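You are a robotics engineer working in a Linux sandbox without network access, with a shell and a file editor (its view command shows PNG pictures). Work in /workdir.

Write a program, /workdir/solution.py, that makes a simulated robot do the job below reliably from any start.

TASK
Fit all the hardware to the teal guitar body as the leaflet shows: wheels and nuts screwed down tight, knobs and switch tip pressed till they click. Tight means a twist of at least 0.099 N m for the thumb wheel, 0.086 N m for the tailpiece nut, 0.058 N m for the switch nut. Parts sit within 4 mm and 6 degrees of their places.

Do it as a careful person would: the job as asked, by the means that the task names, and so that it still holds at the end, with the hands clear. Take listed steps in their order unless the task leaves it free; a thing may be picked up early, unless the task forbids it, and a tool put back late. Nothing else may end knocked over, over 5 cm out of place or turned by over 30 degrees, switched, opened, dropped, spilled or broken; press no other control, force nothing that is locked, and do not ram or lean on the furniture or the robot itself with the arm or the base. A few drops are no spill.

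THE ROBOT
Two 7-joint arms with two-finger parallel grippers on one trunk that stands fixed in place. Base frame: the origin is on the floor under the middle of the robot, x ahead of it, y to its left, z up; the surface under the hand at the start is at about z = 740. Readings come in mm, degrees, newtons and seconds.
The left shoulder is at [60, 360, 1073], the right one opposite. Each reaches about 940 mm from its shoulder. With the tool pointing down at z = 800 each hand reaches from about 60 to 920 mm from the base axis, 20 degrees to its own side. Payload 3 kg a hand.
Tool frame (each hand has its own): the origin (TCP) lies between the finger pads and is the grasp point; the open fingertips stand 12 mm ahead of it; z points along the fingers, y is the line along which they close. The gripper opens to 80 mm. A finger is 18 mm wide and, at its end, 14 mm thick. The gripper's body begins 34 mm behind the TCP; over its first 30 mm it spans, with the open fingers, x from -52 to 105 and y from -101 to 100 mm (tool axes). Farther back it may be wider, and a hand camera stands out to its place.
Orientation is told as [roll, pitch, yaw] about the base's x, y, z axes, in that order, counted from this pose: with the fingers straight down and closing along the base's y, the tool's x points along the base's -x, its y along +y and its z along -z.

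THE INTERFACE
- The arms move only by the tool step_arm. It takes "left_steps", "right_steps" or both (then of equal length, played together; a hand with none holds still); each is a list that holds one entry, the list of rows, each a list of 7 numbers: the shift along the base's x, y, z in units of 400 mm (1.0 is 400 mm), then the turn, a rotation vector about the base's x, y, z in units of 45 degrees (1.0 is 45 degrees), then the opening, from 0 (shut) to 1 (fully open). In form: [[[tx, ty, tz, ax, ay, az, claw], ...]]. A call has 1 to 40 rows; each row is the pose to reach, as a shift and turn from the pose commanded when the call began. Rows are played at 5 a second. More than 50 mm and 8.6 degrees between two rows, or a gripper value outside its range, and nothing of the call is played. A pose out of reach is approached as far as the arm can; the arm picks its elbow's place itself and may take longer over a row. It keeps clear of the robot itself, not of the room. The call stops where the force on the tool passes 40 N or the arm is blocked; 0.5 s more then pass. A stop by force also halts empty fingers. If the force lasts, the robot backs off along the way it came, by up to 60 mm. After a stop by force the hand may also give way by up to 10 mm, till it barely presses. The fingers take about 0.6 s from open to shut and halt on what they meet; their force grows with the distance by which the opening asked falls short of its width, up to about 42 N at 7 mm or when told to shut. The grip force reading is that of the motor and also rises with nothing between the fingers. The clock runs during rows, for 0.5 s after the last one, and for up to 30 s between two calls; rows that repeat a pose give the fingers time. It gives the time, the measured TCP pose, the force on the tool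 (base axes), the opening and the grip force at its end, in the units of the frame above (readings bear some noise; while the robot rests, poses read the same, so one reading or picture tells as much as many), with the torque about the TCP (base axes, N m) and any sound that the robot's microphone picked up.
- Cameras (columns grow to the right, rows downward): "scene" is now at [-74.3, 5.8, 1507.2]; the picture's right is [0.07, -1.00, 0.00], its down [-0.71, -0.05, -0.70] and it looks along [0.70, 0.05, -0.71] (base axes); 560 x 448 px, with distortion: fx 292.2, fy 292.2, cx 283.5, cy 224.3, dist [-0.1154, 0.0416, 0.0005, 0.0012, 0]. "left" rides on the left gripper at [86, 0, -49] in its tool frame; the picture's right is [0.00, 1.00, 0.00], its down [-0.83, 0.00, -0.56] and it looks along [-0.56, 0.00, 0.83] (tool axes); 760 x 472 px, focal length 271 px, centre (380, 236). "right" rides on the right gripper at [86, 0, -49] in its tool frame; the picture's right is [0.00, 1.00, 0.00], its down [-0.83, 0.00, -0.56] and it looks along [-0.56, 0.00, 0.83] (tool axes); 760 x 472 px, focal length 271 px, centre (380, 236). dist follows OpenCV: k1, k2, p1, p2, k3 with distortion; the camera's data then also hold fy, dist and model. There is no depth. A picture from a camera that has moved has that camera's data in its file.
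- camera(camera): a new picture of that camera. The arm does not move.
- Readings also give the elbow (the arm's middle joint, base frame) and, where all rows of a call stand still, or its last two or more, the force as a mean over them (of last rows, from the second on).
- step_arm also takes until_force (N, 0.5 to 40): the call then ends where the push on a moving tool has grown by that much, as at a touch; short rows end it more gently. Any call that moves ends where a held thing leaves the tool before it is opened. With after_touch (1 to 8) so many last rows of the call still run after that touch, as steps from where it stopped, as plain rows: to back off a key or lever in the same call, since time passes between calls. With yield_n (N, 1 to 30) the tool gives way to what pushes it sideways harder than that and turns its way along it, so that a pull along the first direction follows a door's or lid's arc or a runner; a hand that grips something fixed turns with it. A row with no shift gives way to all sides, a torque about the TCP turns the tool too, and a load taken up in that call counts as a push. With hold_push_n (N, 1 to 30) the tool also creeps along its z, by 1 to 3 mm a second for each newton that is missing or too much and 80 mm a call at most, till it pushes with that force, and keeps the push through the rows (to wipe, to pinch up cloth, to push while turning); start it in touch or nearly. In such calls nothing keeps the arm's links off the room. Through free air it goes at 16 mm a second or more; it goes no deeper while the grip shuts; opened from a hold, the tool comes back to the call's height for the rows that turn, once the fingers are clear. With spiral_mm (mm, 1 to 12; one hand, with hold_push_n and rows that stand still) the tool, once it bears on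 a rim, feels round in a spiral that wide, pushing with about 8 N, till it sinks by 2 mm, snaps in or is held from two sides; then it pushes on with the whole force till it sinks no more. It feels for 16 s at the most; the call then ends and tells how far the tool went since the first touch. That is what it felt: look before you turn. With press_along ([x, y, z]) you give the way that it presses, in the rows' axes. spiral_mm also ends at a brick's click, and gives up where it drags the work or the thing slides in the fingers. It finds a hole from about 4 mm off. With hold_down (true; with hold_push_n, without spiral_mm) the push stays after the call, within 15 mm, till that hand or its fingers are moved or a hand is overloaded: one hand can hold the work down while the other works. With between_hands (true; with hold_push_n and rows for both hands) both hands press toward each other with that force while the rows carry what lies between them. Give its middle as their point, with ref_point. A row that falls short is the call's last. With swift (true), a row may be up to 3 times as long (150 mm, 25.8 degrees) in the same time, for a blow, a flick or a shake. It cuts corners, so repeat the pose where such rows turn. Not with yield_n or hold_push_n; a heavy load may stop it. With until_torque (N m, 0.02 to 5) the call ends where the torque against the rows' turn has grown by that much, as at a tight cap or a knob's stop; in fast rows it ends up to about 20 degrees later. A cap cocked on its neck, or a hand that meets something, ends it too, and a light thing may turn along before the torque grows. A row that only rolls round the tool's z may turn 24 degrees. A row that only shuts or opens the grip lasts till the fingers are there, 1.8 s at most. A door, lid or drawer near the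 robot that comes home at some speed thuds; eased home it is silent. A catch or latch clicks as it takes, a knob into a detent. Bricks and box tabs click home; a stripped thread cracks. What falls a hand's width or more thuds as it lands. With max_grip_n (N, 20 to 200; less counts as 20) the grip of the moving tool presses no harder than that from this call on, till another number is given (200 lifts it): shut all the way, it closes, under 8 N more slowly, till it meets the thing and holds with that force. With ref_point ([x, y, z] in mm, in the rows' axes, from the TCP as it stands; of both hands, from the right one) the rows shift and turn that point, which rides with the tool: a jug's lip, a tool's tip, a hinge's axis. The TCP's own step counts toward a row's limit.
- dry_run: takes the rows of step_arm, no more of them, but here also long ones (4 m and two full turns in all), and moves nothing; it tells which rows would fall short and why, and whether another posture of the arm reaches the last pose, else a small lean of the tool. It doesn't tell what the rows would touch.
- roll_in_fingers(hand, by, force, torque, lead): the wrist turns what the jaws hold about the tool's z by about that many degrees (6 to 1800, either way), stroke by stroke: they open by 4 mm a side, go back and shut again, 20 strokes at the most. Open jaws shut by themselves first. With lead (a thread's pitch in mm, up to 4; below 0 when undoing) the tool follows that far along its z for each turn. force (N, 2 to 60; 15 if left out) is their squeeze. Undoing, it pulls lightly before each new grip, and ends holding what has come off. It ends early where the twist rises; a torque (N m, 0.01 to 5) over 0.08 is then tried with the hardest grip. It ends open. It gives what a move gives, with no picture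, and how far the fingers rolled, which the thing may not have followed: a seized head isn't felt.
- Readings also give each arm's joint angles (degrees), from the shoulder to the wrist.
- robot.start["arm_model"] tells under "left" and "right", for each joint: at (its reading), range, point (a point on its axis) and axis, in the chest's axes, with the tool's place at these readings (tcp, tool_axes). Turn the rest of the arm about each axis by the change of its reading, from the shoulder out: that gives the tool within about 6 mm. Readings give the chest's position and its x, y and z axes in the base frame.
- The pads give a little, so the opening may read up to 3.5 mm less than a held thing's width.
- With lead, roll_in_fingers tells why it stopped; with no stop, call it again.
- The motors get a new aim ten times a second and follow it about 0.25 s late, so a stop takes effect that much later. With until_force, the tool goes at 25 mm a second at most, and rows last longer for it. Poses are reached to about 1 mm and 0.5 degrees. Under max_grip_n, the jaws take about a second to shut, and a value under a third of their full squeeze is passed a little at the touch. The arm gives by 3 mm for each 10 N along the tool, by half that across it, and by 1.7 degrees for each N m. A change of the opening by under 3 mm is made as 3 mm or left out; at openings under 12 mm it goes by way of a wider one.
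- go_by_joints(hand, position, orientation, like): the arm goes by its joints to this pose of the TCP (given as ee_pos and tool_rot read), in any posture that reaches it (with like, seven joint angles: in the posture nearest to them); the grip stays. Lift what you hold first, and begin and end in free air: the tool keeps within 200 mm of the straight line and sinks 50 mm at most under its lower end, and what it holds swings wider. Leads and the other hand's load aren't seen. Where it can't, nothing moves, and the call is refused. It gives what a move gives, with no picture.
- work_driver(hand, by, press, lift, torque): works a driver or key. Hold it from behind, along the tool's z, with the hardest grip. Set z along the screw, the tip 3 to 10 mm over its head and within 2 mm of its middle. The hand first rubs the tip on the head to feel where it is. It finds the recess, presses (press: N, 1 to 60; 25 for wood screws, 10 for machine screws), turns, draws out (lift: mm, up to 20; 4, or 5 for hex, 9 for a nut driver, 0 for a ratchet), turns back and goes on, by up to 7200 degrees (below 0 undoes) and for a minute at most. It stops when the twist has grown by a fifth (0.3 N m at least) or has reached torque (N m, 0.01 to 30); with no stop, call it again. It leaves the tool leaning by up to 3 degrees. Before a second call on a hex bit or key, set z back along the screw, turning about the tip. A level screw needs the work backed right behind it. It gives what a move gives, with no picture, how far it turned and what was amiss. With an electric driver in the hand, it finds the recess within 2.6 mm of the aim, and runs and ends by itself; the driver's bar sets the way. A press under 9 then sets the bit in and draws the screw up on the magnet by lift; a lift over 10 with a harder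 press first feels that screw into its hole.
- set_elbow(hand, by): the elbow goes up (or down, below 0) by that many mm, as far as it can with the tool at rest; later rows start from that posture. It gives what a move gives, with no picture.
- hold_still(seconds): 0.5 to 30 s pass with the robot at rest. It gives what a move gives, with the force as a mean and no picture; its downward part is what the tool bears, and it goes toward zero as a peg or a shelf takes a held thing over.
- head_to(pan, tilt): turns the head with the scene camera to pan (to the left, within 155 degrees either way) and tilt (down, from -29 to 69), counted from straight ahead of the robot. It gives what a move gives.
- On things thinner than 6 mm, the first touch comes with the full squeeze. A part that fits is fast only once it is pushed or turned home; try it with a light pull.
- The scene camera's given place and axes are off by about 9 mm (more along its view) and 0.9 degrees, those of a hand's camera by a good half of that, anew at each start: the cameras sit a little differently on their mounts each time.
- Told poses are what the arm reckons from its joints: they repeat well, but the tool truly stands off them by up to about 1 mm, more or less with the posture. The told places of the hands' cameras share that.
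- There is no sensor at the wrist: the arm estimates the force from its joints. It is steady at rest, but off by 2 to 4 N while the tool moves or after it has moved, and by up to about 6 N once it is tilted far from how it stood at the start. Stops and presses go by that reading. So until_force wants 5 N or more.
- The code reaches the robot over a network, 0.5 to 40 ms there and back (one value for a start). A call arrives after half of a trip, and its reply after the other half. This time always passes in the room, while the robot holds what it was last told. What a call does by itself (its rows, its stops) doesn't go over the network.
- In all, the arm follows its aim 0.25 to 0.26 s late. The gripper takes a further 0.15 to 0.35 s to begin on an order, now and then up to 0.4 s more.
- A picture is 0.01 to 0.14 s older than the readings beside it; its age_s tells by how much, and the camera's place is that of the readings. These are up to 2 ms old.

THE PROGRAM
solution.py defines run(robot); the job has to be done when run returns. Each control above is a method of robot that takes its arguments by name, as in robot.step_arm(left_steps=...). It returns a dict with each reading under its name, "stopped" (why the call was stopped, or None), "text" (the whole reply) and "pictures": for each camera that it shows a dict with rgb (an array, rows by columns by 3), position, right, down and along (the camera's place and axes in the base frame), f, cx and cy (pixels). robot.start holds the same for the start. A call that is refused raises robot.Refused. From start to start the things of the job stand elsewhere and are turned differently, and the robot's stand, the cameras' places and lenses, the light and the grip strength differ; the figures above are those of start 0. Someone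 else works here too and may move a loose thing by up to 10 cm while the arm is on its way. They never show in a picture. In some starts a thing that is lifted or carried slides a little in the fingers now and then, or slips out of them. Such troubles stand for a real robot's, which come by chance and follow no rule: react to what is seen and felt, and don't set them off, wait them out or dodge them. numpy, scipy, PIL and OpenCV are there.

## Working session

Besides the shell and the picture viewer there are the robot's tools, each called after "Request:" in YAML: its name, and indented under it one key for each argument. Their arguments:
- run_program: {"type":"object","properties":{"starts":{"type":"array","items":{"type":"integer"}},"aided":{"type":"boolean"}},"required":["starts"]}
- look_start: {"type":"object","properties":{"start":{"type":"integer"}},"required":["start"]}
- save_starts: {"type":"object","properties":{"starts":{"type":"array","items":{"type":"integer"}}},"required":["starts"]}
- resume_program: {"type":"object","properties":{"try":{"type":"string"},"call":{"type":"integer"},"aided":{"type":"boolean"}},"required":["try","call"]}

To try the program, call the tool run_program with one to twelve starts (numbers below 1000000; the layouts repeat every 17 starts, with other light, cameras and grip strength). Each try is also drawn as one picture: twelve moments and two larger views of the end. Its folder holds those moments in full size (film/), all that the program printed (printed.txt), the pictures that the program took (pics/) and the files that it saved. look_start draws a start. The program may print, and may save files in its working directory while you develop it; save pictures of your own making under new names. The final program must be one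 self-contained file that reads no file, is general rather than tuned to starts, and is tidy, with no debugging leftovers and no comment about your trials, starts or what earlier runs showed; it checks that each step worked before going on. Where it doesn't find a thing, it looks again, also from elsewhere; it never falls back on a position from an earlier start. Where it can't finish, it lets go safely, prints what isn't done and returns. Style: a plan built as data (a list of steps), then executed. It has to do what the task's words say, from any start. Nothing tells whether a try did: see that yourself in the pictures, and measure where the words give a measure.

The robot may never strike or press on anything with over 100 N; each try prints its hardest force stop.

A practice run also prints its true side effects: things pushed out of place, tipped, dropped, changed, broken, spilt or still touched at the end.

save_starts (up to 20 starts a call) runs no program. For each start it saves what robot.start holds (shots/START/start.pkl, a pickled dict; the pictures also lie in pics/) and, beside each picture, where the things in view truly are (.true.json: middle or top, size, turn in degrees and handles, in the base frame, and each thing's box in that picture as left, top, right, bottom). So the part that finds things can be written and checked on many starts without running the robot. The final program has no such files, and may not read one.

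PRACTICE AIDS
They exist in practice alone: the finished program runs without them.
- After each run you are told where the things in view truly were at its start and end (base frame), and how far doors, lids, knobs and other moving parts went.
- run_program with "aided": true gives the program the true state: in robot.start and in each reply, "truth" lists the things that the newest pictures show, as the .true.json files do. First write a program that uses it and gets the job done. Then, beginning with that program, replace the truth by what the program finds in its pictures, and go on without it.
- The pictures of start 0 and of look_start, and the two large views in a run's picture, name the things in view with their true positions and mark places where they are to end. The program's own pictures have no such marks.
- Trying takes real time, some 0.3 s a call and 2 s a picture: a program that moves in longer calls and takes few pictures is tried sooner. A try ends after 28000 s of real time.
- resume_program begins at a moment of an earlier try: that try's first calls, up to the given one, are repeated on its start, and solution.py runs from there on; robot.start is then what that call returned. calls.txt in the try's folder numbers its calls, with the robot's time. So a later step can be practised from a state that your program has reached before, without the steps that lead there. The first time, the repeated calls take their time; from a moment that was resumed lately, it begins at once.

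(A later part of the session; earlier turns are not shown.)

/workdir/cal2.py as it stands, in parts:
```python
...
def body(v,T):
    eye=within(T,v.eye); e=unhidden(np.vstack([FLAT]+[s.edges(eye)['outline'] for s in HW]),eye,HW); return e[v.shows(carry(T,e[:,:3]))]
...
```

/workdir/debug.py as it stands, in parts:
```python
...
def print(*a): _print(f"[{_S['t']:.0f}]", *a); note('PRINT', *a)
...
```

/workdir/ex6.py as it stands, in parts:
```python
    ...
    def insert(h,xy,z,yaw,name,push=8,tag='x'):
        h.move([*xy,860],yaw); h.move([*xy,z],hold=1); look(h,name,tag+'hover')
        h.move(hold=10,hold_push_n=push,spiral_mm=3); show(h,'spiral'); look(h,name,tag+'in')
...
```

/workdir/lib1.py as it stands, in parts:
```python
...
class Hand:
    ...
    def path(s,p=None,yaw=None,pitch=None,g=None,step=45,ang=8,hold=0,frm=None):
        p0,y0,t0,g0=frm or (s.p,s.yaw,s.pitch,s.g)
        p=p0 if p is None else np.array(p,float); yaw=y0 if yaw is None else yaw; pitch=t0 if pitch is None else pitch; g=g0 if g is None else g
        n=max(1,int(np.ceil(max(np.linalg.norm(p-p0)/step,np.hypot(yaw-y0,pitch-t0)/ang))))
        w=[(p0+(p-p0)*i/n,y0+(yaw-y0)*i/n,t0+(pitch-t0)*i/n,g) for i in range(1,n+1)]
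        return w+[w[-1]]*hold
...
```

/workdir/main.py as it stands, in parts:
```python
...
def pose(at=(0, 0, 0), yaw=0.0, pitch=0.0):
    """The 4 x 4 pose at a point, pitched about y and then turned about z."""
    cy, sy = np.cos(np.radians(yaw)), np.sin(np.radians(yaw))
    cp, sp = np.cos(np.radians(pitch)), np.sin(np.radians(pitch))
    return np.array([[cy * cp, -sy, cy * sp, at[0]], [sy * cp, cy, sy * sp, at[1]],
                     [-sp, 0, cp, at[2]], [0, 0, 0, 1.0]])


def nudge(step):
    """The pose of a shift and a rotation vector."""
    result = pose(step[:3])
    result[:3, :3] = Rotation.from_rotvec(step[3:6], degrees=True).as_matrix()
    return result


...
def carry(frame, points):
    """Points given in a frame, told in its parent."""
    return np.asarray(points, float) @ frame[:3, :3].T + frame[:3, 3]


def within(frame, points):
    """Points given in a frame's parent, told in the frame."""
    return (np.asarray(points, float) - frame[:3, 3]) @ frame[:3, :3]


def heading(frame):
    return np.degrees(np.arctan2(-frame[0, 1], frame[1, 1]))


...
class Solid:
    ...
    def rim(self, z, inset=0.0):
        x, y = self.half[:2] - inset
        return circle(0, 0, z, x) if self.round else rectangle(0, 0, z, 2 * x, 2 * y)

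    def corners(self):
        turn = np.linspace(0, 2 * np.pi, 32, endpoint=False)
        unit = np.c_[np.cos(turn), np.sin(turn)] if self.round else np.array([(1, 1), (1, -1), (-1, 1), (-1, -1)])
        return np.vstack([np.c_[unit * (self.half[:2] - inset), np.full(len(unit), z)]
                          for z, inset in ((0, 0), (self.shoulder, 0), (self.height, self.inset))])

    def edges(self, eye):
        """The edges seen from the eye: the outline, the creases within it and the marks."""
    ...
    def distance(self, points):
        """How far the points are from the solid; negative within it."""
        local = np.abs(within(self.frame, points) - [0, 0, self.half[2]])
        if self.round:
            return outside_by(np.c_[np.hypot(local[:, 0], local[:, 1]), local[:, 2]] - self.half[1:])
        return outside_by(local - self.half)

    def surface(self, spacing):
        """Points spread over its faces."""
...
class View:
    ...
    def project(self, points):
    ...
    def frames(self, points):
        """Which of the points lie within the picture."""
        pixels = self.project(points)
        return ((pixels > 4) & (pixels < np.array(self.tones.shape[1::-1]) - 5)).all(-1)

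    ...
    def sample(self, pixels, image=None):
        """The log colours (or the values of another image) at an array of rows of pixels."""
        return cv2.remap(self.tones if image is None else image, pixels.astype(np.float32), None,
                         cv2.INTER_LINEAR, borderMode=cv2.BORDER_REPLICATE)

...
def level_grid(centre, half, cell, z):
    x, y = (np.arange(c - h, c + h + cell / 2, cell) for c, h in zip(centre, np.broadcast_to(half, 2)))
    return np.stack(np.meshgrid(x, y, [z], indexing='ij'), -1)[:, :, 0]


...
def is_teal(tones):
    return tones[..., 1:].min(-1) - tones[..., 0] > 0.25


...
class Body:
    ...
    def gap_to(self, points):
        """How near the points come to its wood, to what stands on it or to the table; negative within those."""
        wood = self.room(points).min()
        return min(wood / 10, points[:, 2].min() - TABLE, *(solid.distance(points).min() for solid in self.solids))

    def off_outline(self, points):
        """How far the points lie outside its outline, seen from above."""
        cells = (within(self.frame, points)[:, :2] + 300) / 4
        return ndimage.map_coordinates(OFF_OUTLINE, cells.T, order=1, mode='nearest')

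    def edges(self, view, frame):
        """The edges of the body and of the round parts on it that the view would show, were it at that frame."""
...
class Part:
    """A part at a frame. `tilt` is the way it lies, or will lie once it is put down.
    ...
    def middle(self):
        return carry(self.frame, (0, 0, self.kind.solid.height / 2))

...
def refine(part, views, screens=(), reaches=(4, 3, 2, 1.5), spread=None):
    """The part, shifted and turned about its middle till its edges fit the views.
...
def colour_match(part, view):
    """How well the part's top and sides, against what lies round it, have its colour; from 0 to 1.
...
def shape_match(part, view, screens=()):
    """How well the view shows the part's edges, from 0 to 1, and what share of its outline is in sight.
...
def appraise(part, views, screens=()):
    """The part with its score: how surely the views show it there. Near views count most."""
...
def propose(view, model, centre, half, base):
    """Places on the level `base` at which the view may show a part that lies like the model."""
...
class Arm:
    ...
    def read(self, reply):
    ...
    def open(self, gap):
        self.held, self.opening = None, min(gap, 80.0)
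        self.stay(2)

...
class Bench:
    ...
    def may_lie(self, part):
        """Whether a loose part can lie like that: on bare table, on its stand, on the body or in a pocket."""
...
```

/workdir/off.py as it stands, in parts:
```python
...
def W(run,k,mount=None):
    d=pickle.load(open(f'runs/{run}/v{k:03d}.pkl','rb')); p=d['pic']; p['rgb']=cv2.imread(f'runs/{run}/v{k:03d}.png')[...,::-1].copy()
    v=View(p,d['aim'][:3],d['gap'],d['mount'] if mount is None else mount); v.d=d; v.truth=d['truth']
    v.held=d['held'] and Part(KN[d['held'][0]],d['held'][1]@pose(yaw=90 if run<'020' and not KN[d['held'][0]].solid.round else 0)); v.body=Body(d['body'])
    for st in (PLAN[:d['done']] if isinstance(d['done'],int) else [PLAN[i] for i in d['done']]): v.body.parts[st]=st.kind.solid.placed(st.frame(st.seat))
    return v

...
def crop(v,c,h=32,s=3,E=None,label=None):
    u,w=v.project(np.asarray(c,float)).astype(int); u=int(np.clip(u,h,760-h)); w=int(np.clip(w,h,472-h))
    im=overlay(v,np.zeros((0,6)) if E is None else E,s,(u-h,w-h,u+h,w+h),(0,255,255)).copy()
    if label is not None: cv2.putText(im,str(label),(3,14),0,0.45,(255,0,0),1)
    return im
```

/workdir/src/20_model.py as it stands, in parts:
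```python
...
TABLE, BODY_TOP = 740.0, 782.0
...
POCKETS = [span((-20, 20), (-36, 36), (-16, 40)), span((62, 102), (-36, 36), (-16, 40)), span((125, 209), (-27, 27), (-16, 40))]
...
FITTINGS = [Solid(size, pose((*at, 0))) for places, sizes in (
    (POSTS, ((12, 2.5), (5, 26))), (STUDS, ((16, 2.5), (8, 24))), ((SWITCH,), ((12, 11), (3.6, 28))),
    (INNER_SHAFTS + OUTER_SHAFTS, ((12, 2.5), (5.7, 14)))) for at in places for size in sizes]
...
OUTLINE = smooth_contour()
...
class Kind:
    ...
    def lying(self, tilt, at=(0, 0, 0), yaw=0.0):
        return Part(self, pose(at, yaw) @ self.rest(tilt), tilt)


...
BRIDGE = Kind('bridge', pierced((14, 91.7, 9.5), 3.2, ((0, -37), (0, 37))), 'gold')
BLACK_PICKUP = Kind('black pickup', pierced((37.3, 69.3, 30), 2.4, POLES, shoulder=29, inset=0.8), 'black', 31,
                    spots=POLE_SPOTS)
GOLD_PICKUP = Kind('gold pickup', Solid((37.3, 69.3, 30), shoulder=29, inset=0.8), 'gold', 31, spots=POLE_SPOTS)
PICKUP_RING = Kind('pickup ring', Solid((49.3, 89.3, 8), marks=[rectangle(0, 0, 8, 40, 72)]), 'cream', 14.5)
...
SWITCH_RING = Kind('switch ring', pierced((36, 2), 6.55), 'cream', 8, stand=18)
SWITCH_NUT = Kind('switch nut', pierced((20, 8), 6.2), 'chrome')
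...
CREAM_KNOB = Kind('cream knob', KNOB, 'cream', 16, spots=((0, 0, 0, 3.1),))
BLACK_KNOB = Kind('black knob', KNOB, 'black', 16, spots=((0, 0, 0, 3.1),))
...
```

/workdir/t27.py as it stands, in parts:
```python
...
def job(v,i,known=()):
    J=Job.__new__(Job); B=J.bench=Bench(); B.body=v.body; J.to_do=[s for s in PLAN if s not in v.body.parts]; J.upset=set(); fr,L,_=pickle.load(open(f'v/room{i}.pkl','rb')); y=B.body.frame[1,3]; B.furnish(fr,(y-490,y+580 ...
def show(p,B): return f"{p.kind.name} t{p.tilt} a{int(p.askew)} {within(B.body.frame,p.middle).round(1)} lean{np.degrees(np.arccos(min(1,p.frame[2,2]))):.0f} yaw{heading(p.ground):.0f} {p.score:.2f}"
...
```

```bash
cd /workdir; tail -c +29001 src/70_job.py; cat debug.py; cat t27.py; cat off.py
```

```text
# ---- development only ----
import json as _json, time as _time
np.set_printoptions(precision=1, suppress=True, linewidth=250)
SUBSETS = {}
_PLAN = list(PLAN)
_S = {'t0': _time.time(), 't': 0.0, 'n': 0, 'log': None}
def note(*a):
    if _S['log'] is None: _S['log'] = open('log.txt', 'w')
    _S['log'].write(f"[{_S['t']:.0f} #{_S['n']} r{_time.time() - _S['t0']:.0f}] " + ' '.join(f'{x:.2f}' if isinstance(x, float) else str(x) for x in a) + '\n'); _S['log'].flush()
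class _Robot:
    def __init__(s, r): s.r = r; s.start = r.start; s.Refused = r.Refused
    def __getattr__(s, name):
        def call(**kw):
            out = getattr(s.r, name)(**kw); _S['n'] += 1; _S['t'] = out.get('t', _S['t'])
            extra = [l for l in out['text'].split('\n') if l.startswith(('heard', 'stopped')) or ('short' in l and name != 'dry_run') or 'first touch' in l]
            if extra: note('   >', name, ' / '.join(extra)[:170])
            for side in ('left', 'right'): _S[side] = out.get(side + '_joint angles', _S.get(side, 0))
            if out.get('truth'): _S['truth'] = out['truth']
            return out
        return call
_look = Arm.look
def _look2(self):
    import pickle
    v = _look(self); k = _S['k'] = _S.get('k', 0) + 1; job = _S['job']; b = job.bench.body
    cv2.imwrite(f'v{k:03d}.png', np.asarray(v.picture['rgb'])[..., ::-1])
    pickle.dump(dict(pic={a: x for a, x in v.picture.items() if a != 'rgb'}, aim=self.aim, gap=self.gap, mount=self.mount, side=self.side, truth=_S.get('truth'),
                     held=self.held and (self.held.kind.name, self.held.frame), body=b and b.frame, done=[_PLAN.index(st) for st in _PLAN if st not in job.to_do]), open(f'v{k:03d}.pkl', 'wb'))
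    note('look', k, self.side, self.aim, np.round(_S.get(self.side, 0)).astype(int))
    return v
Arm.look = _look2
_init = Job.__init__
def _init2(self, robot): _init(self, robot); _S['job'] = self; self.to_do = list(_PLAN)
Job.__init__ = _init2
_print = print
def print(*a): _print(f"[{_S['t']:.0f}]", *a); note('PRINT', *a)
_run = run
def run(robot):
    import os, re
    global TRIES
    t0 = _time.time(); note('cwd', os.getcwd())
    m = re.search(r'start(\d+)', os.getcwd())
    if m and int(m[1]) in SUBSETS: PLAN[:] = [PLAN[i] for i in SUBSETS[int(m[1])]]; TRIES = 2
    try: _run(_Robot(robot))
    except Exception:
        import traceback; print(traceback.format_exc()[-900:])
    note('real', _time.time() - t0)
RESUME = None
def _table(job): return [*KINDS, *_PLAN, job.robot, *job.arms]
def _save(job):
    import pickle
    class P(pickle.Pickler):
        def persistent_id(s, o): return next((i for i, t in enumerate(_table(job)) if t is o), None)
    b = job.bench
    def flat(parts): return [(p.kind, p.frame, p.tilt, p.score) for p in parts]
    def solids(S): return [(s.size, s.frame) for s in S]
    with open(f"state{_S['n']:04d}.pkl", 'wb') as f:
        P(f).dump(dict(frame=b.body.frame, front=b.front, sides=b.sides, upset=job.upset, fixtures=solids(b.fixtures), leaflet=solids([b.leaflet]), stands=solids(b.stand), loose=flat(b.loose),
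                       mounts=[a.mount for a in job.arms], to_do=job.to_do, arm=job.arm, done=list(b.body.parts)))
def _load(job):
    import pickle
    class U(pickle.Unpickler):
        def persistent_load(s, i): return _table(job)[i]
    d = U(open(RESUME, 'rb')).load(); b = job.bench
    b.body = Body(d['frame']); b.front = d["front"]; b.sides = d["sides"]; job.upset = d["upset"]; b.fixtures = [Solid(*s) for s in d['fixtures']]; b.leaflet = Solid(*d['leaflet'][0]); b.stand = [Solid(*s) for s in d['stands']]
    b.loose = [Part(*p) for p in d['loose']]; job.to_do = d['to_do']; job.arm = d['arm']; PLAN[:] = d['to_do']
    for a, m in zip(job.arms, d['mounts']): a.mount = m
    for st in d['done']: b.body.parts[st] = st.kind.solid.placed(st.frame(st.seat))
_survey, _carry = Job.survey, Job.carry_out
Job.survey = lambda self: _load(self) if RESUME else _survey(self)
def _carry2(self, step): _save(self); _carry(self, step)
Job.carry_out = _carry2
FLIPS = {}
class _Flipped(Exception): pass
def _flip(job, step, tilt):
    """Test harness: lays a part on its side / upside down by regrasps, then forgets that."""
    b = job.bench; part = job.find(step.kind); job.upset.add(step.kind); b.exchange(part, part.reversed); at = [part.middle]
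    def find(kind):
        part = min((p for p in b.loose if p.kind is kind), key=lambda p: apart(p.middle, at[0]))
        if part.tilt == 180 - tilt: raise _Flipped
        return part
    def put_down(arm, aim): at[0] = aim[:3]; Job.put_down(job, arm, aim)
    def as_known(part):
        return part.reversed if any(k.kind is part.kind and apart(k.middle, part.middle) < 22 and k.frame[:3, 2] @ part.frame[:3, 2] < -0.5 for k in b.loose) else part
    job.find, job.put_down, job.which_way_up, b.as_known = find, put_down, lambda p: p, as_known
    try: job.pick_up(step)
    except _Flipped: pass
    del job.find, job.put_down, job.which_way_up, b.as_known
    b.loose = [p for p in b.loose if apart(p.middle, at[0]) > 30]; note('FLIPPED', step.kind.name, tilt); job.look_round(at[0])
def _carry3(self, step):
    import os, re
    global TRIES
    tilt = FLIPS.get((int(re.search(r'start(\d+)', os.getcwd())[1]), _PLAN.index(step))) if FLIPS else None
    if tilt: TRIES = 4; _flip(self, step, tilt)
    _carry2(self, step)
Job.carry_out = _carry3

DROPS = {}
_play = Arm.play
def _play2(self, rows, **o):
    """Test harness: lets go of the part in mid-carry, as a slip would."""
    if self.held and _S.get('drop') and _S.get('carrying') and len(rows) > 3:
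        n = max(1, int(_S.pop('drop') * (len(rows) - 1)))
        st = [[*map(float, r), 0.0] for r in rows[:n]] + [[*map(float, r), min(1, (self.gap + 10) / 80)] for r in (list(rows) + [rows[-1]] * 4)[n:n + 4]]
        self.read(self.robot.step_arm(**{f'{self.side}_steps': [st]})); note('DROPPED', self.held.kind.name, self.aim); rows = np.zeros((4, 6))
    return _play(self, rows, **o)
Arm.play = _play2
_set_in = Job.set_in
def _set_in2(self, arm, step):
    _S['carrying'] = True
    try: _set_in(self, arm, step)
    finally: _S['carrying'] = False
Job.set_in = _set_in2
def _carry4(self, step):
    import os, re
    global TRIES
    k, i = int(re.search(r'start(\d+)', os.getcwd())[1]), _PLAN.index(step)
    if i not in DROPS.get(k, ()): return _carry3(self, step)
    _S['drop'] = np.random.default_rng(100 * k + i).uniform(0.15, 1); TRIES = 3
    try: _carry3(self, step)
    except Trouble as e: print('FAILED', e); self.let_go()
Job.carry_out = _carry4
from off import *
import main,sys
LOG=[]; main.note=lambda *a:LOG.append(a)
import t10; main.note=lambda *a:LOG.append(a)
def job(v,i,known=()):
    J=Job.__new__(Job); B=J.bench=Bench(); B.body=v.body; J.to_do=[s for s in PLAN if s not in v.body.parts]; J.upset=set(); fr,L,_=pickle.load(open(f'v/room{i}.pkl','rb')); y=B.body.frame[1,3]; B.furnish(fr,(y-490,y+580),L,420); return J
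def show(p,B): return f"{p.kind.name} t{p.tilt} a{int(p.askew)} {within(B.body.frame,p.middle).round(1)} lean{np.degrees(np.arccos(min(1,p.frame[2,2]))):.0f} yaw{heading(p.ground):.0f} {p.score:.2f}"
def test(run,ks,kind,plan=True):
    i=int(run.split('start')[1])%17; i=i if i!=14 else 13
    Vs=[W(run,k) for k in ks]; J=job(Vs[-1],i); J.upset={kind}; t=time.time(); B=J.bench
    J.take_stock(Vs,B.body.frame[:2,3],(200,200),True)
    print(run,ks,f'{time.time()-t:.0f}s truth',[(within(B.body.frame,t['centre']).round(1),t['tilt'],t['yaw']) for t in Vs[-1].truth if t['name'].endswith(kind.name) and t['centre'][2]>752])
    for p in B.loose: print('    ',show(p,B))
    if plan and B.loose:
        R=t10.Fake(i); arms=[Arm(R,'left'),Arm(R,'right')]; t=time.time(); B.level+=0 if kind.solid.round else 32
        w=B.way_to_take(arms,B.loose[0],next(s for s in PLAN if s.kind is kind)); print('     way',w and (w[0].side,w[1],w[2]),f'{time.time()-t:.0f}s')
    return J,Vs
if __name__=='__main__':
    test('022_start11',(26,27),BLACK_PICKUP); test('022_start11',(70,71),CREAM_KNOB); test('022_start11',(48,49),PICKUP_RING)
    for k in (GOLD_PICKUP,PICKUP_RING,BRIDGE,SWITCH_NUT,BLACK_KNOB): test('022_start11',(26,27),k,False)
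from main import *
import vlib,pickle,glob,os,time
np.set_printoptions(precision=2,suppress=True,linewidth=200)
def V(run,name,mount=np.zeros(6)):
    p=vlib.load(run,name)
    if 'dist' in p: v=View(p); v.truth=p['truth']; return v
    n='left' if np.linalg.norm(p['arm']['left_ee_pos']-p['position'])<np.linalg.norm(p['arm']['right_ee_pos']-p['position']) else 'right'
    v=View(p,p['arm'][n+'_ee_pos'],p['arm'][n+'_finger_gap'],mount); v.truth=p['truth']; v.hand=n; return v
def SV(i,name,mount=np.zeros(6)): return V(os.path.basename(glob.glob(f'runs/01[01]_start{i}')[0]),name,mount)
def overlay(v,edges,s=2,box=None,col=(255,0,0),im=None):
    if im is None: im=cv2.resize(v.picture['rgb'],None,fx=s,fy=s,interpolation=cv2.INTER_CUBIC)
    for a in v.project(edges[:,:3]): cv2.circle(im,tuple(np.round((a+0.5)*s-0.5).astype(int).tolist()),1 if s>2 else 0,col,-1)
    return im if box is None else im[box[1]*s:box[3]*s,box[0]*s:box[2]*s]
NAMES={'guitar bridge':BRIDGE,**{k.name:k for k in KINDS}}
M=pickle.load(open('mounts.pkl','rb'))
def survey(i,names=('AL','AR','BL','BR')): return [SV(i,n,M[i,n[-1]][0]) for n in names]
def true_parts(i):
    T={(t['name'],tuple(t['centre'])):t for t in SV(i,'S').truth}
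    for v in survey(i):
        for t in v.truth:
            if not any(k[0]==t['name'] and np.linalg.norm(np.subtract(k[1],t['centre']))<3 for k in T): T[t['name'],tuple(t['centre'])]=t
    return [NAMES[t['name']].lying(NAMES[t['name']].tilt,(*t['centre'][:2],740),t['yaw']) for t in T.values() if t['name'] in NAMES]
def rayof(v,u,w): return v.camera[:3,:3]@[(u-379.5)/v.picture['f'],(w-235.5)/v.picture['f'],1]
def hitz(v,u,w,z): d=rayof(v,u,w); return v.eye+d*(z-v.eye[2])/d[2]
def tri(obs):
    A=0;b=0
    for v,u,w in obs:
        d=rayof(v,u,w); d/=np.linalg.norm(d); P=np.eye(3)-np.outer(d,d); A=A+P; b=b+P@v.eye
    return np.linalg.solve(A,b)
KN={k.name:k for k in KINDS}
def W(run,k,mount=None):
    d=pickle.load(open(f'runs/{run}/v{k:03d}.pkl','rb')); p=d['pic']; p['rgb']=cv2.imread(f'runs/{run}/v{k:03d}.png')[...,::-1].copy()
    v=View(p,d['aim'][:3],d['gap'],d['mount'] if mount is None else mount); v.d=d; v.truth=d['truth']
    v.held=d['held'] and Part(KN[d['held'][0]],d['held'][1]@pose(yaw=90 if run<'020' and not KN[d['held'][0]].solid.round else 0)); v.body=Body(d['body'])
    for st in (PLAN[:d['done']] if isinstance(d['done'],int) else [PLAN[i] for i in d['done']]): v.body.parts[st]=st.kind.solid.placed(st.frame(st.seat))
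    return v

def looks(run,pat):
    import re
    k=None
    for l in open(f'runs/{run}/log.txt'):
        m=re.search(r'\] look (\d+)',l)
        if m: k=int(m[1])
        m=re.search(pat,l)
        if m: yield k,m
def runs(pat): return [d[5:] for d in sorted(glob.glob('runs/'+pat))]
def crop(v,c,h=32,s=3,E=None,label=None):
    u,w=v.project(np.asarray(c,float)).astype(int); u=int(np.clip(u,h,760-h)); w=int(np.clip(w,h,472-h))
    im=overlay(v,np.zeros((0,6)) if E is None else E,s,(u-h,w-h,u+h,w+h),(0,255,255)).copy()
    if label is not None: cv2.putText(im,str(label),(3,14),0,0.45,(255,0,0),1)
    return im
```

```bash
cd /workdir; cat > t28.py <<'E'
from t27 import *
Vs=[W('022_start11',k) for k in (26,27)]; J=job(Vs[-1],11); B=J.bench; body=B.body
T=[t for t in Vs[-1].truth if t['name']=='black pickup'][0]; print(T)
c=np.array(T['centre'],float)
ims=[crop(v,c,70,4) for v in Vs]
screens=body.bulk+body.solids
best=[]
for rx in (-23,0,23):
  for ry in (-23,0,23):
    f=pose(c,T['yaw'])@nudge((0,0,0,rx,ry,0))@pose((0,0,-15))
    for y in (0,90):
      f=pose(c,T['yaw']+y)@nudge((0,0,0,rx,ry,0))@pose((0,0,-15))
      p=appraise(refine(Part(BLACK_PICKUP,f,0,1,True),Vs,screens,(8,6,5,4,3,2,1.5)),Vs,screens); best.append(p)
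best.sort(key=lambda p:-p.score)
for p in best[:5]: print(show(p,B),body.gap_to(p.outer_points),B.may_lie(p),[shape_match(p,v,screens) for v in Vs],[colour_match(p,v) for v in Vs])
p=best[0]
ims2=[crop(v,c,70,4,np.vstack(p.edges(v,screens))) for v in Vs]
cv2.imwrite('v/a.png',np.vstack([np.hstack(ims),np.hstack(ims2)])[...,::-1])
E
python3 t28.py
```

```text
{'name': 'black pickup', 'centre': [662.0, 196.0, 809.0], 'size': [38.0, 70.0, 30.0], 'yaw': 89.0, 'tilt': 23, 'foot_top_z': [781.0, 836.0]}
black pickup t0 a1 [-108.9   -3.6   26.5] lean23 yaw89 0.87 -1.0467850920360888 True [(np.float64(0.8782997745653986), 0.9908256880733946), (np.float64(0.8443805857122109), 0.8796296296296297)] [1, 1]
black pickup t0 a1 [-110.2   -3.9   26.6] lean21 yaw88 0.45 -0.4389829684619144 True [(np.float64(0.48425337065269036), 1.0), (np.float64(0.3391892945833886), 1.0)] [1, 1]
black pickup t0 a1 [-109.5   -4.4   27.5] lean3 yaw90 0.42 -2.1081825505109912 True [(np.float64(0.43974201779272226), 0.9537037037037037), (np.float64(0.35079763353591403), 0.8440366972477065)] [1, 1]
black pickup t0 a1 [-111.5   -3.6   25.5] lean34 yaw96 0.41 -7.428887933264605 False [(np.float64(0.41610352147282786), 0.963302752293578), (np.float64(0.3615812404115073), 0.7064220183486238)] [1, 1]
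black pickup t0 a1 [-109.9   -4.1   26.4] lean20 yaw90 0.37 -2.696145771958901 True [(np.float64(0.3852684563507646), 0.9537037037037037), (np.float64(0.3202253534253061), 0.8333333333333334)] [1, 1]
```

View /workdir/v/a.png

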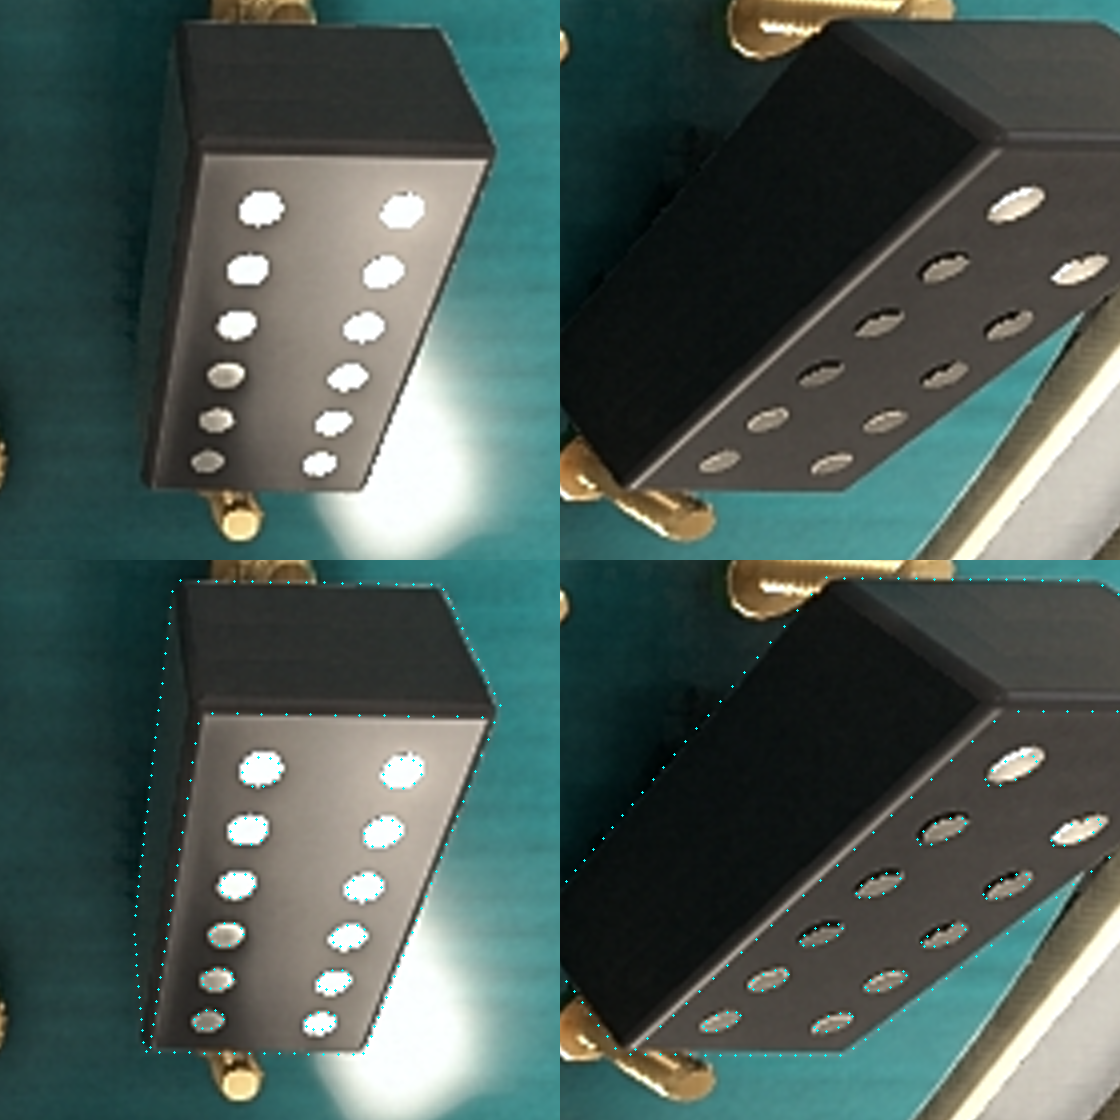

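```bash
cd /workdir; cat > /tmp/e.py <<'E'
import sys; sys.path.insert(0,'/workdir'); from ed import *
print(open('/workdir/ed.py').read())
E
python3 /tmp/e.py; cat > t29.py <<'E'
from t27 import *
def find_askew2(views, kind, body, allowed, rounds=200, rs=0):
    screens, fits, chance = body.bulk + body.solids, [], np.random.default_rng(rs)
    def fit(guess):
        part = appraise(refine(guess, views, screens, (9, 7, 5, 3, 2)), views, screens)
        return part
    t=time.time()
    for tilt, level, view in itertools.product((0, 90) if kind.may_tip else (0,), (-12, 3, 15), views):
        likely = (part for part in propose(view, kind.lying(tilt), body.frame[:2, 3], (190, 220), BODY_TOP + level)
                  if body.off_outline(part.middle[None])[0] < 10 and colour_match(part, view) > 0.3
                  and body.gap_to(part.middle[None]) > -2)
        fits += [fit(replace(part, askew=True)) for part in itertools.islice(likely, 4)]
    fits.sort(key=lambda p:-p.score)
    print('seeds',len(fits),time.time()-t)
    for p in fits[:6]: print('   ',show(p,B))
    for n in range(rounds):
        fits.sort(key=lambda p:-p.score)
        if fits[0].score>0.78: break
        part = fits[min(int(chance.exponential(4)),len(fits)-1)]
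        guess = kind.lying(chance.choice((0,90)) if kind.may_tip and chance.random()<0.3 else part.tilt, yaw=heading(part.ground))
        if guess.tilt==part.tilt: guess=replace(part)
        frame = nudge((0,0,0,*chance.normal(0,(15,15,8))))@guess.frame
        guess = replace(guess, frame=frame, askew=True)
        guess.frame[:3,3] += part.middle + chance.normal(0,4,3) - guess.middle
        new=fit(guess)
        if all(np.abs(new.frame-o.frame)[:3,:3].max()>0.05 or np.linalg.norm(new.middle-o.middle)>1.5 or new.score>o.score+0.03 for o in fits): fits.append(new)
    fits.sort(key=lambda p:-p.score)
    print('rounds',n,time.time()-t)
    for p in fits[:2]: print('   ',show(p,B),allowed(p))
Vs=[W('022_start11',k) for k in (26,27)]; J=job(Vs[-1],11); B=J.bench; body=B.body
for rs in range(4): find_askew2(Vs,BLACK_PICKUP,body,B.may_lie,rs=rs)
E
python3 t29.py
```

```text
def sub(path, old, new, count=1):
    path='/workdir/src/'+[f for f in __import__('os').listdir('/workdir/src') if f.startswith(path)][0]
    s=open(path).read(); assert old in s, (path, old); open(path,'w').write(s.replace(old,new,count))
def between(path, a, b, new):
    path='/workdir/src/'+[f for f in __import__('os').listdir('/workdir/src') if f.startswith(path)][0]
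    s=open(path).read(); i=s.index(a); j=s.index(b,i) if b else len(s); open(path,'w').write(s[:i]+new+s[j:])

seeds 48 8.965862512588501
    black pickup t90 a1 [-110.2   -0.7    5.3] lean94 yaw-91 0.59
    black pickup t90 a1 [78.2 -2.9 10.8] lean90 yaw90 0.51
    black pickup t0 a1 [-110.3   -4.5   18.5] lean4 yaw88 0.50
    black pickup t90 a1 [-108.7   -1.4    7. ] lean89 yaw88 0.49
    black pickup t90 a1 [80.  -2.9 10.6] lean86 yaw-89 0.48
    black pickup t90 a1 [-108.9   -6.6   21.3] lean94 yaw-89 0.47
rounds 199 38.134658336639404
    black pickup t90 a1 [-110.2   -0.7    5.3] lean94 yaw-91 0.59 False
    black pickup t90 a1 [78.2  2.4  8.9] lean90 yaw-90 0.58 True
seeds 48 8.470441102981567
    black pickup t90 a1 [-110.2   -0.7    5.3] lean94 yaw-91 0.59
    black pickup t90 a1 [78.2 -2.9 10.8] lean90 yaw90 0.51
    black pickup t0 a1 [-110.3   -4.5   18.5] lean4 yaw88 0.50
    black pickup t90 a1 [-108.7   -1.4    7. ] lean89 yaw88 0.49
    black pickup t90 a1 [80.  -2.9 10.6] lean86 yaw-89 0.48
    black pickup t90 a1 [-108.9   -6.6   21.3] lean94 yaw-89 0.47
rounds 199 39.9728000164032
    black pickup t90 a1 [-112.6    2.     4.9] lean99 yaw-102 0.72 False
    black pickup t90 a1 [-114.3   11.6   -9.4] lean100 yaw-105 0.71 False
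seeds 48 9.4275062084198
    black pickup t90 a1 [-110.2   -0.7    5.3] lean94 yaw-91 0.59
    black pickup t90 a1 [78.2 -2.9 10.8] lean90 yaw90 0.51
    black pickup t0 a1 [-110.3   -4.5   18.5] lean4 yaw88 0.50
    black pickup t90 a1 [-108.7   -1.4    7. ] lean89 yaw88 0.49
    black pickup t90 a1 [80.  -2.9 10.6] lean86 yaw-89 0.48
    black pickup t90 a1 [-108.9   -6.6   21.3] lean94 yaw-89 0.47
rounds 199 36.778897285461426
    black pickup t90 a1 [-109.1   -2.1   11.8] lean84 yaw88 0.59 False
    black pickup t90 a1 [-110.2   -0.7    5.3] lean94 yaw-91 0.59 False
seeds 48 8.60999870300293
    black pickup t90 a1 [-110.2   -0.7    5.3] lean94 yaw-91 0.59
    black pickup t90 a1 [78.2 -2.9 10.8] lean90 yaw90 0.51
    black pickup t0 a1 [-110.3   -4.5   18.5] lean4 yaw88 0.50
    black pickup t90 a1 [-108.7   -1.4    7. ] lean89 yaw88 0.49
    black pickup t90 a1 [80.  -2.9 10.6] lean86 yaw-89 0.48
    black pickup t90 a1 [-108.9   -6.6   21.3] lean94 yaw-89 0.47
rounds 199 39.52341842651367
    black pickup t90 a1 [77.6 -9.6  4.3] lean88 yaw108 0.69 False
    black pickup t90 a1 [ 83.4 -13.8   3.6] lean100 yaw-59 0.67 False
```

```bash
cd /workdir; cat > t29.py <<'E'
from t27 import *
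def novelty(view, body):
    """+1 where something unknown covers the body, -1 where bare body shows, 0 elsewhere."""
    teal=is_teal(cv2.GaussianBlur(view.tones,(0,0),1))
    known=np.ones(teal.shape,np.uint8)
    cv2.fillPoly(known,[view.project(carry(body.frame,OUTLINE[:,:3])).astype(np.int32)],0)
    for s in body.solids+view.blinds:
        cv2.fillConvexPoly(known,cv2.convexHull(view.project(carry(s.frame,s.corners())).astype(np.int32)),1)
    return np.where(teal,-1,1-known.astype(int)).astype(np.float32)
ims=[]
for run,ks in (('022_start11',(26,27)),('022_start11',(48,49)),('022_start11',(70,71))):
    Vs=[W(run,k) for k in ks]
    ims.append(np.hstack([np.hstack([v.picture['rgb'],np.dstack([(novelty(v,v.body)*127+128).astype(np.uint8)]*3)]) for v in Vs]))
cv2.imwrite('v/a.png',cv2.resize(np.vstack(ims)[...,::-1],None,fx=.6,fy=.6,interpolation=cv2.INTER_AREA))
E
python3 t29.py
```

```text
(no output)
```

View /workdir/v/a.png

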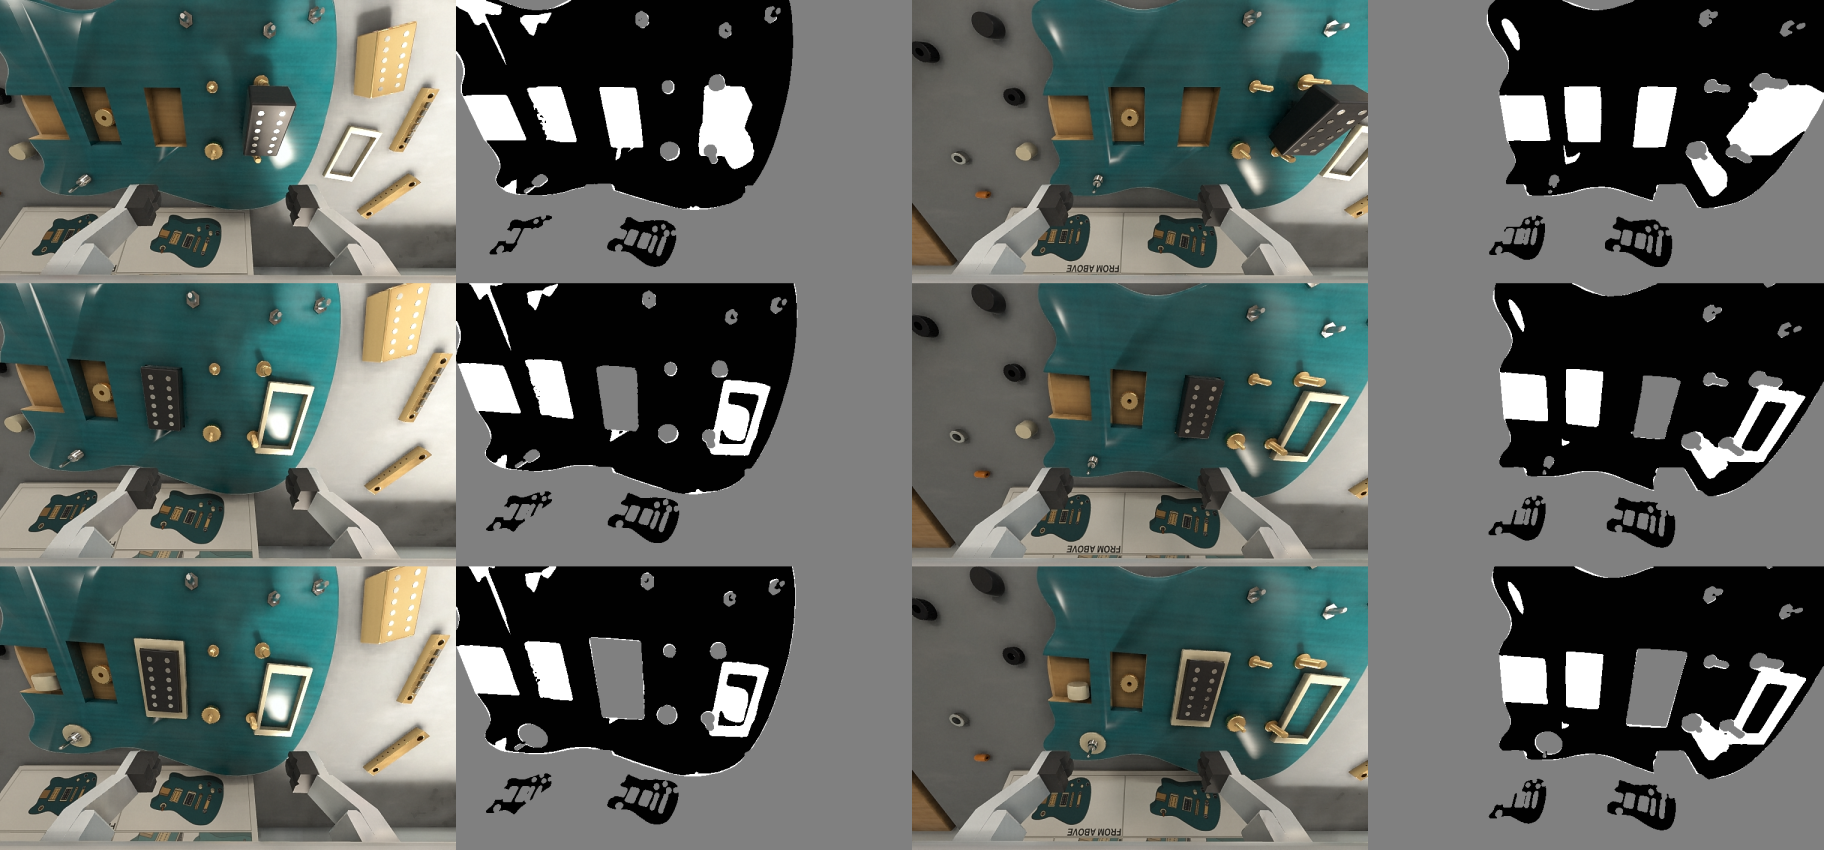

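```bash
cd /workdir; cat > t29.py <<'E'
from t27 import *
def relief(body):
    grid = level_grid((0, 0), 300, 2, 0)
    points = grid.reshape(-1, 3)
    heights = np.where(body.off_outline(carry(body.frame, points)) < 0, 0, TABLE - BODY_TOP)
    for pocket in POCKETS:
        heights[pocket.distance(points) < 0] = pocket.frame[2, 3]
    for solid in (*FITTINGS, *body.parts.values()):
        middle = solid.frame[2, 3] + solid.half[2]
        heights = np.where(solid.distance(points + (0, 0, middle)) < 0.5, np.maximum(heights, middle + solid.half[2]), heights)
    return heights.reshape(grid.shape[:2])
def cover(view, body):
    """1 where something unknown covers the body, -2 where bare body shows, 0 elsewhere."""
    bare=np.zeros(view.tones.shape[:2],np.float32)
    cv2.fillPoly(bare,[view.project(carry(body.frame,OUTLINE[:,:3])).astype(np.int32)],1)
    shapes=[carry(s.frame,s.corners()) for s in body.solids+view.blinds]+[carry(body.frame@p.frame,p.rim(16)[:,:3]) for p in POCKETS]
    for s in shapes:
        cv2.fillConvexPoly(bare,cv2.convexHull(view.project(s).astype(np.int32)),0)
    return cv2.GaussianBlur(np.where(is_teal(view.tones),-2,bare),(0,0),1.5)
def find_askew2(views, kind, body, allowed, rs=0, N=3000):
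    t=time.time()
    chance, heights, covers = np.random.default_rng(rs), relief(body), [cover(view, body) for view in views]
    def covered(points): return np.mean([view.sample(view.project(carry(body.frame,points)),c)*view.frames(carry(body.frame,points)) for view,c in zip(views,covers)],axis=0)
    solid=kind.solid
    points=solid.surface(max(solid.size)/12)
    if kind is PICKUP_RING: points=points[(np.abs(points[:,:2])>(19,35)).any(1)]
    points=(points-(0,0,solid.half[2]))[chance.permutation(len(points))[:200]]
    grid=level_grid((0,0),220,3,8); odds=np.maximum(covered(grid),0).ravel()**4+1e-9
    at=chance.choice(grid.reshape(-1,3),N,p=odds/odds.sum())
    tilts=chance.choice((0,90) if kind.may_tip else (0,),N)
    turns=Rotation.from_euler('yz',np.c_[tilts,chance.uniform(0,360,N)],degrees=True)
    for spread in np.geomspace(1,0.15,10):
        at=at+chance.normal(0,0.15*max(solid.size)*spread,(N,3)); turns=Rotation.from_rotvec(chance.normal(0,15*spread,(N,3)),degrees=True)*turns
        at[:,2]=0
        cloud=points@turns.as_matrix().transpose(0,2,1)+at[:,None]
        at[:,2]=(ndimage.map_coordinates(heights,np.moveaxis(cloud[...,:2]+300,2,0)/2,order=0)-cloud[...,2]).max(1)
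        cloud[...,2]+=at[:,2:]
        merits=covered(cloud).mean(1)
        best=np.argsort(-merits)[np.arange(N)%(N//10)]
        at,turns,tilts,merits=at[best],turns[best],tilts[best],merits[best]
    screens=body.bulk+body.solids; fits=[]
    t1=time.time()
    for i in range(0,N//10,N//300):
        frame=pose(at[i]); frame[:3,:3]=turns[i].as_matrix()
        g=Part(kind,body.frame@frame@pose((0,0,-solid.half[2])),int(tilts[i]),merits[i],True)
        if i==0: print('  cem',show(g,B),f'{t1-t:.0f}s')
        p=appraise(refine(g,views,screens,(9,7,5,4,3,2,1.5)),views,screens)
        p.cov=covered(within(body.frame,carry(p.frame,points+(0,0,solid.half[2])))[None]).mean(); fits.append(p)
    fits.sort(key=lambda p:-p.score)
    for p in fits[:2]: print('     ',show(p,B),allowed(p),f'cov {p.cov:.2f} {time.time()-t1:.0f}s')
    return fits
if __name__=='__main__':
  Vs=[W('022_start11',k) for k in (26,27)]; J=job(Vs[-1],11); B=J.bench; body=B.body
  for rs in range(4): find_askew2(Vs,BLACK_PICKUP,body,B.may_lie,rs=rs)
  for k in (PICKUP_RING,BRIDGE,BLACK_KNOB): find_askew2(Vs,k,body,B.may_lie)
  Vs=[W('022_start11',k) for k in (48,49)]; J=job(Vs[-1],11); B=J.bench; body=B.body
  for k in (PICKUP_RING,PICKUP_RING,GOLD_PICKUP,BRIDGE,SWITCH_RING,SWITCH_NUT,CREAM_KNOB): find_askew2(Vs,k,body,B.may_lie)
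E
python3 t29.py
```

```text
  cem black pickup t90 a1 [-110.    -9.9   39.7] lean106 yaw-47 0.84 4s
      black pickup t90 a1 [-113.7   -7.2   36.2] lean109 yaw-33 0.72 False cov 0.82 5s
      black pickup t90 a1 [-110.8   -7.5   36.8] lean104 yaw-41 0.68 False cov 0.81 5s
  cem black pickup t0 a1 [-111.   -14.7   38.1] lean71 yaw158 0.84 4s
      black pickup t0 a1 [-113.3  -12.7   39.1] lean66 yaw134 0.70 False cov 0.77 4s
      black pickup t0 a1 [-112.   -16.3   38.3] lean70 yaw163 0.55 False cov 0.79 4s
  cem black pickup t0 a1 [-111.   -13.4   39.6] lean71 yaw-24 0.79 3s
      black pickup t0 a1 [-109.3   -7.6   39.3] lean78 yaw-47 0.56 False cov 0.77 5s
      black pickup t0 a1 [-107.9  -10.2   41.2] lean79 yaw-73 0.50 False cov 0.76 5s
  cem black pickup t0 a1 [-111.9  -14.    37.8] lean71 yaw172 0.84 4s
      black pickup t0 a1 [-110.8   -6.9   34.7] lean77 yaw137 0.57 False cov 0.82 5s
      black pickup t0 a1 [-112.1  -16.4   38.4] lean72 yaw170 0.46 False cov 0.81 5s
  cem pickup ring t0 a1 [-110.7  -14.1   48.9] lean78 yaw-25 0.70 3s
      pickup ring t0 a1 [-112.6  -16.9   54.4] lean80 yaw-35 0.39 False cov 0.61 5s
      pickup ring t0 a1 [-109.5  -18.2   51.1] lean81 yaw-31 0.38 False cov 0.49 5s
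  cem bridge t0 a1 [-120.8    0.9   27.9] lean31 yaw125 1.00 2s
      bridge t0 a1 [-118.4   -0.2   30.2] lean37 yaw127 0.35 True cov 1.00 5s
      bridge t0 a1 [-115.8    0.5   31.3] lean39 yaw118 0.33 True cov 0.99 5s
  cem black knob t90 a1 [-122.    19.3   12.7] lean85 yaw-53 1.00 3s
      black knob t0 a1 [-121.9   11.2   17.1] lean42 yaw104 0.32 True cov 1.00 4s
      black knob t0 a1 [-121.6   -5.9    9.5] lean38 yaw-114 0.32 False cov 1.00 4s
  cem pickup ring t0 a1 [-155.8   40.6   30.2] lean58 yaw-177 0.25 3s
      pickup ring t0 a1 [-157.6   35.5   26.6] lean54 yaw-169 0.53 True cov 0.18 5s
      pickup ring t0 a1 [-168.2   39.8   25.1] lean55 yaw-172 0.40 True cov 0.16 5s
  cem pickup ring t0 a1 [-155.8   40.6   30.2] lean58 yaw-177 0.25 3s
      pickup ring t0 a1 [-157.6   35.5   26.6] lean54 yaw-169 0.53 True cov 0.18 6s
      pickup ring t0 a1 [-168.2   39.8   25.1] lean55 yaw-172 0.40 True cov 0.16 6s
  cem gold pickup t90 a1 [-128.5    7.7   21.5] lean98 yaw-97 0.11 3s
      gold pickup t90 a1 [-127.9    4.    22.4] lean98 yaw-98 0.74 True cov 0.05 4s
      gold pickup t90 a1 [-127.5    3.8   24. ] lean98 yaw-98 0.73 True cov 0.05 4s
  cem bridge t0 a1 [-116.3   32.6   40.1] lean54 yaw109 0.39 1s
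      bridge t0 a1 [-120.3   33.5   42.4] lean56 yaw99 0.82 True cov 0.27 3s
      bridge t0 a1 [-120.7   32.4   44. ] lean56 yaw97 0.78 True cov 0.25 3s
  cem switch ring t0 a1 [-128.5   52.    14.1] lean48 yaw107 0.98 3s
      switch ring t0 a1 [-129.1   54.6   12.1] lean48 yaw115 0.38 True cov 0.95 4s
      switch ring t0 a1 [-128.9   54.4   12.4] lean49 yaw-99 0.36 True cov 0.94 4s
  cem switch nut t90 a1 [-124.7  -25.3   10. ] lean79 yaw3 0.98 3s
      switch nut t90 a1 [-123.4  -24.9   15.7] lean79 yaw-6 0.75 False cov 0.81 4s
      switch nut t90 a1 [-123.7  -26.3   15.1] lean97 yaw167 0.72 False cov 0.97 4s
  cem cream knob t90 a1 [-125.2  -22.    12.4] lean88 yaw-1 0.32 4s
      cream knob t90 a1 [-125.6  -21.8   11.2] lean82 yaw-4 0.00 True cov 0.31 4s
      cream knob t90 a1 [-125.9  -21.8   10.8] lean82 yaw-4 0.00 True cov 0.31 4s
```

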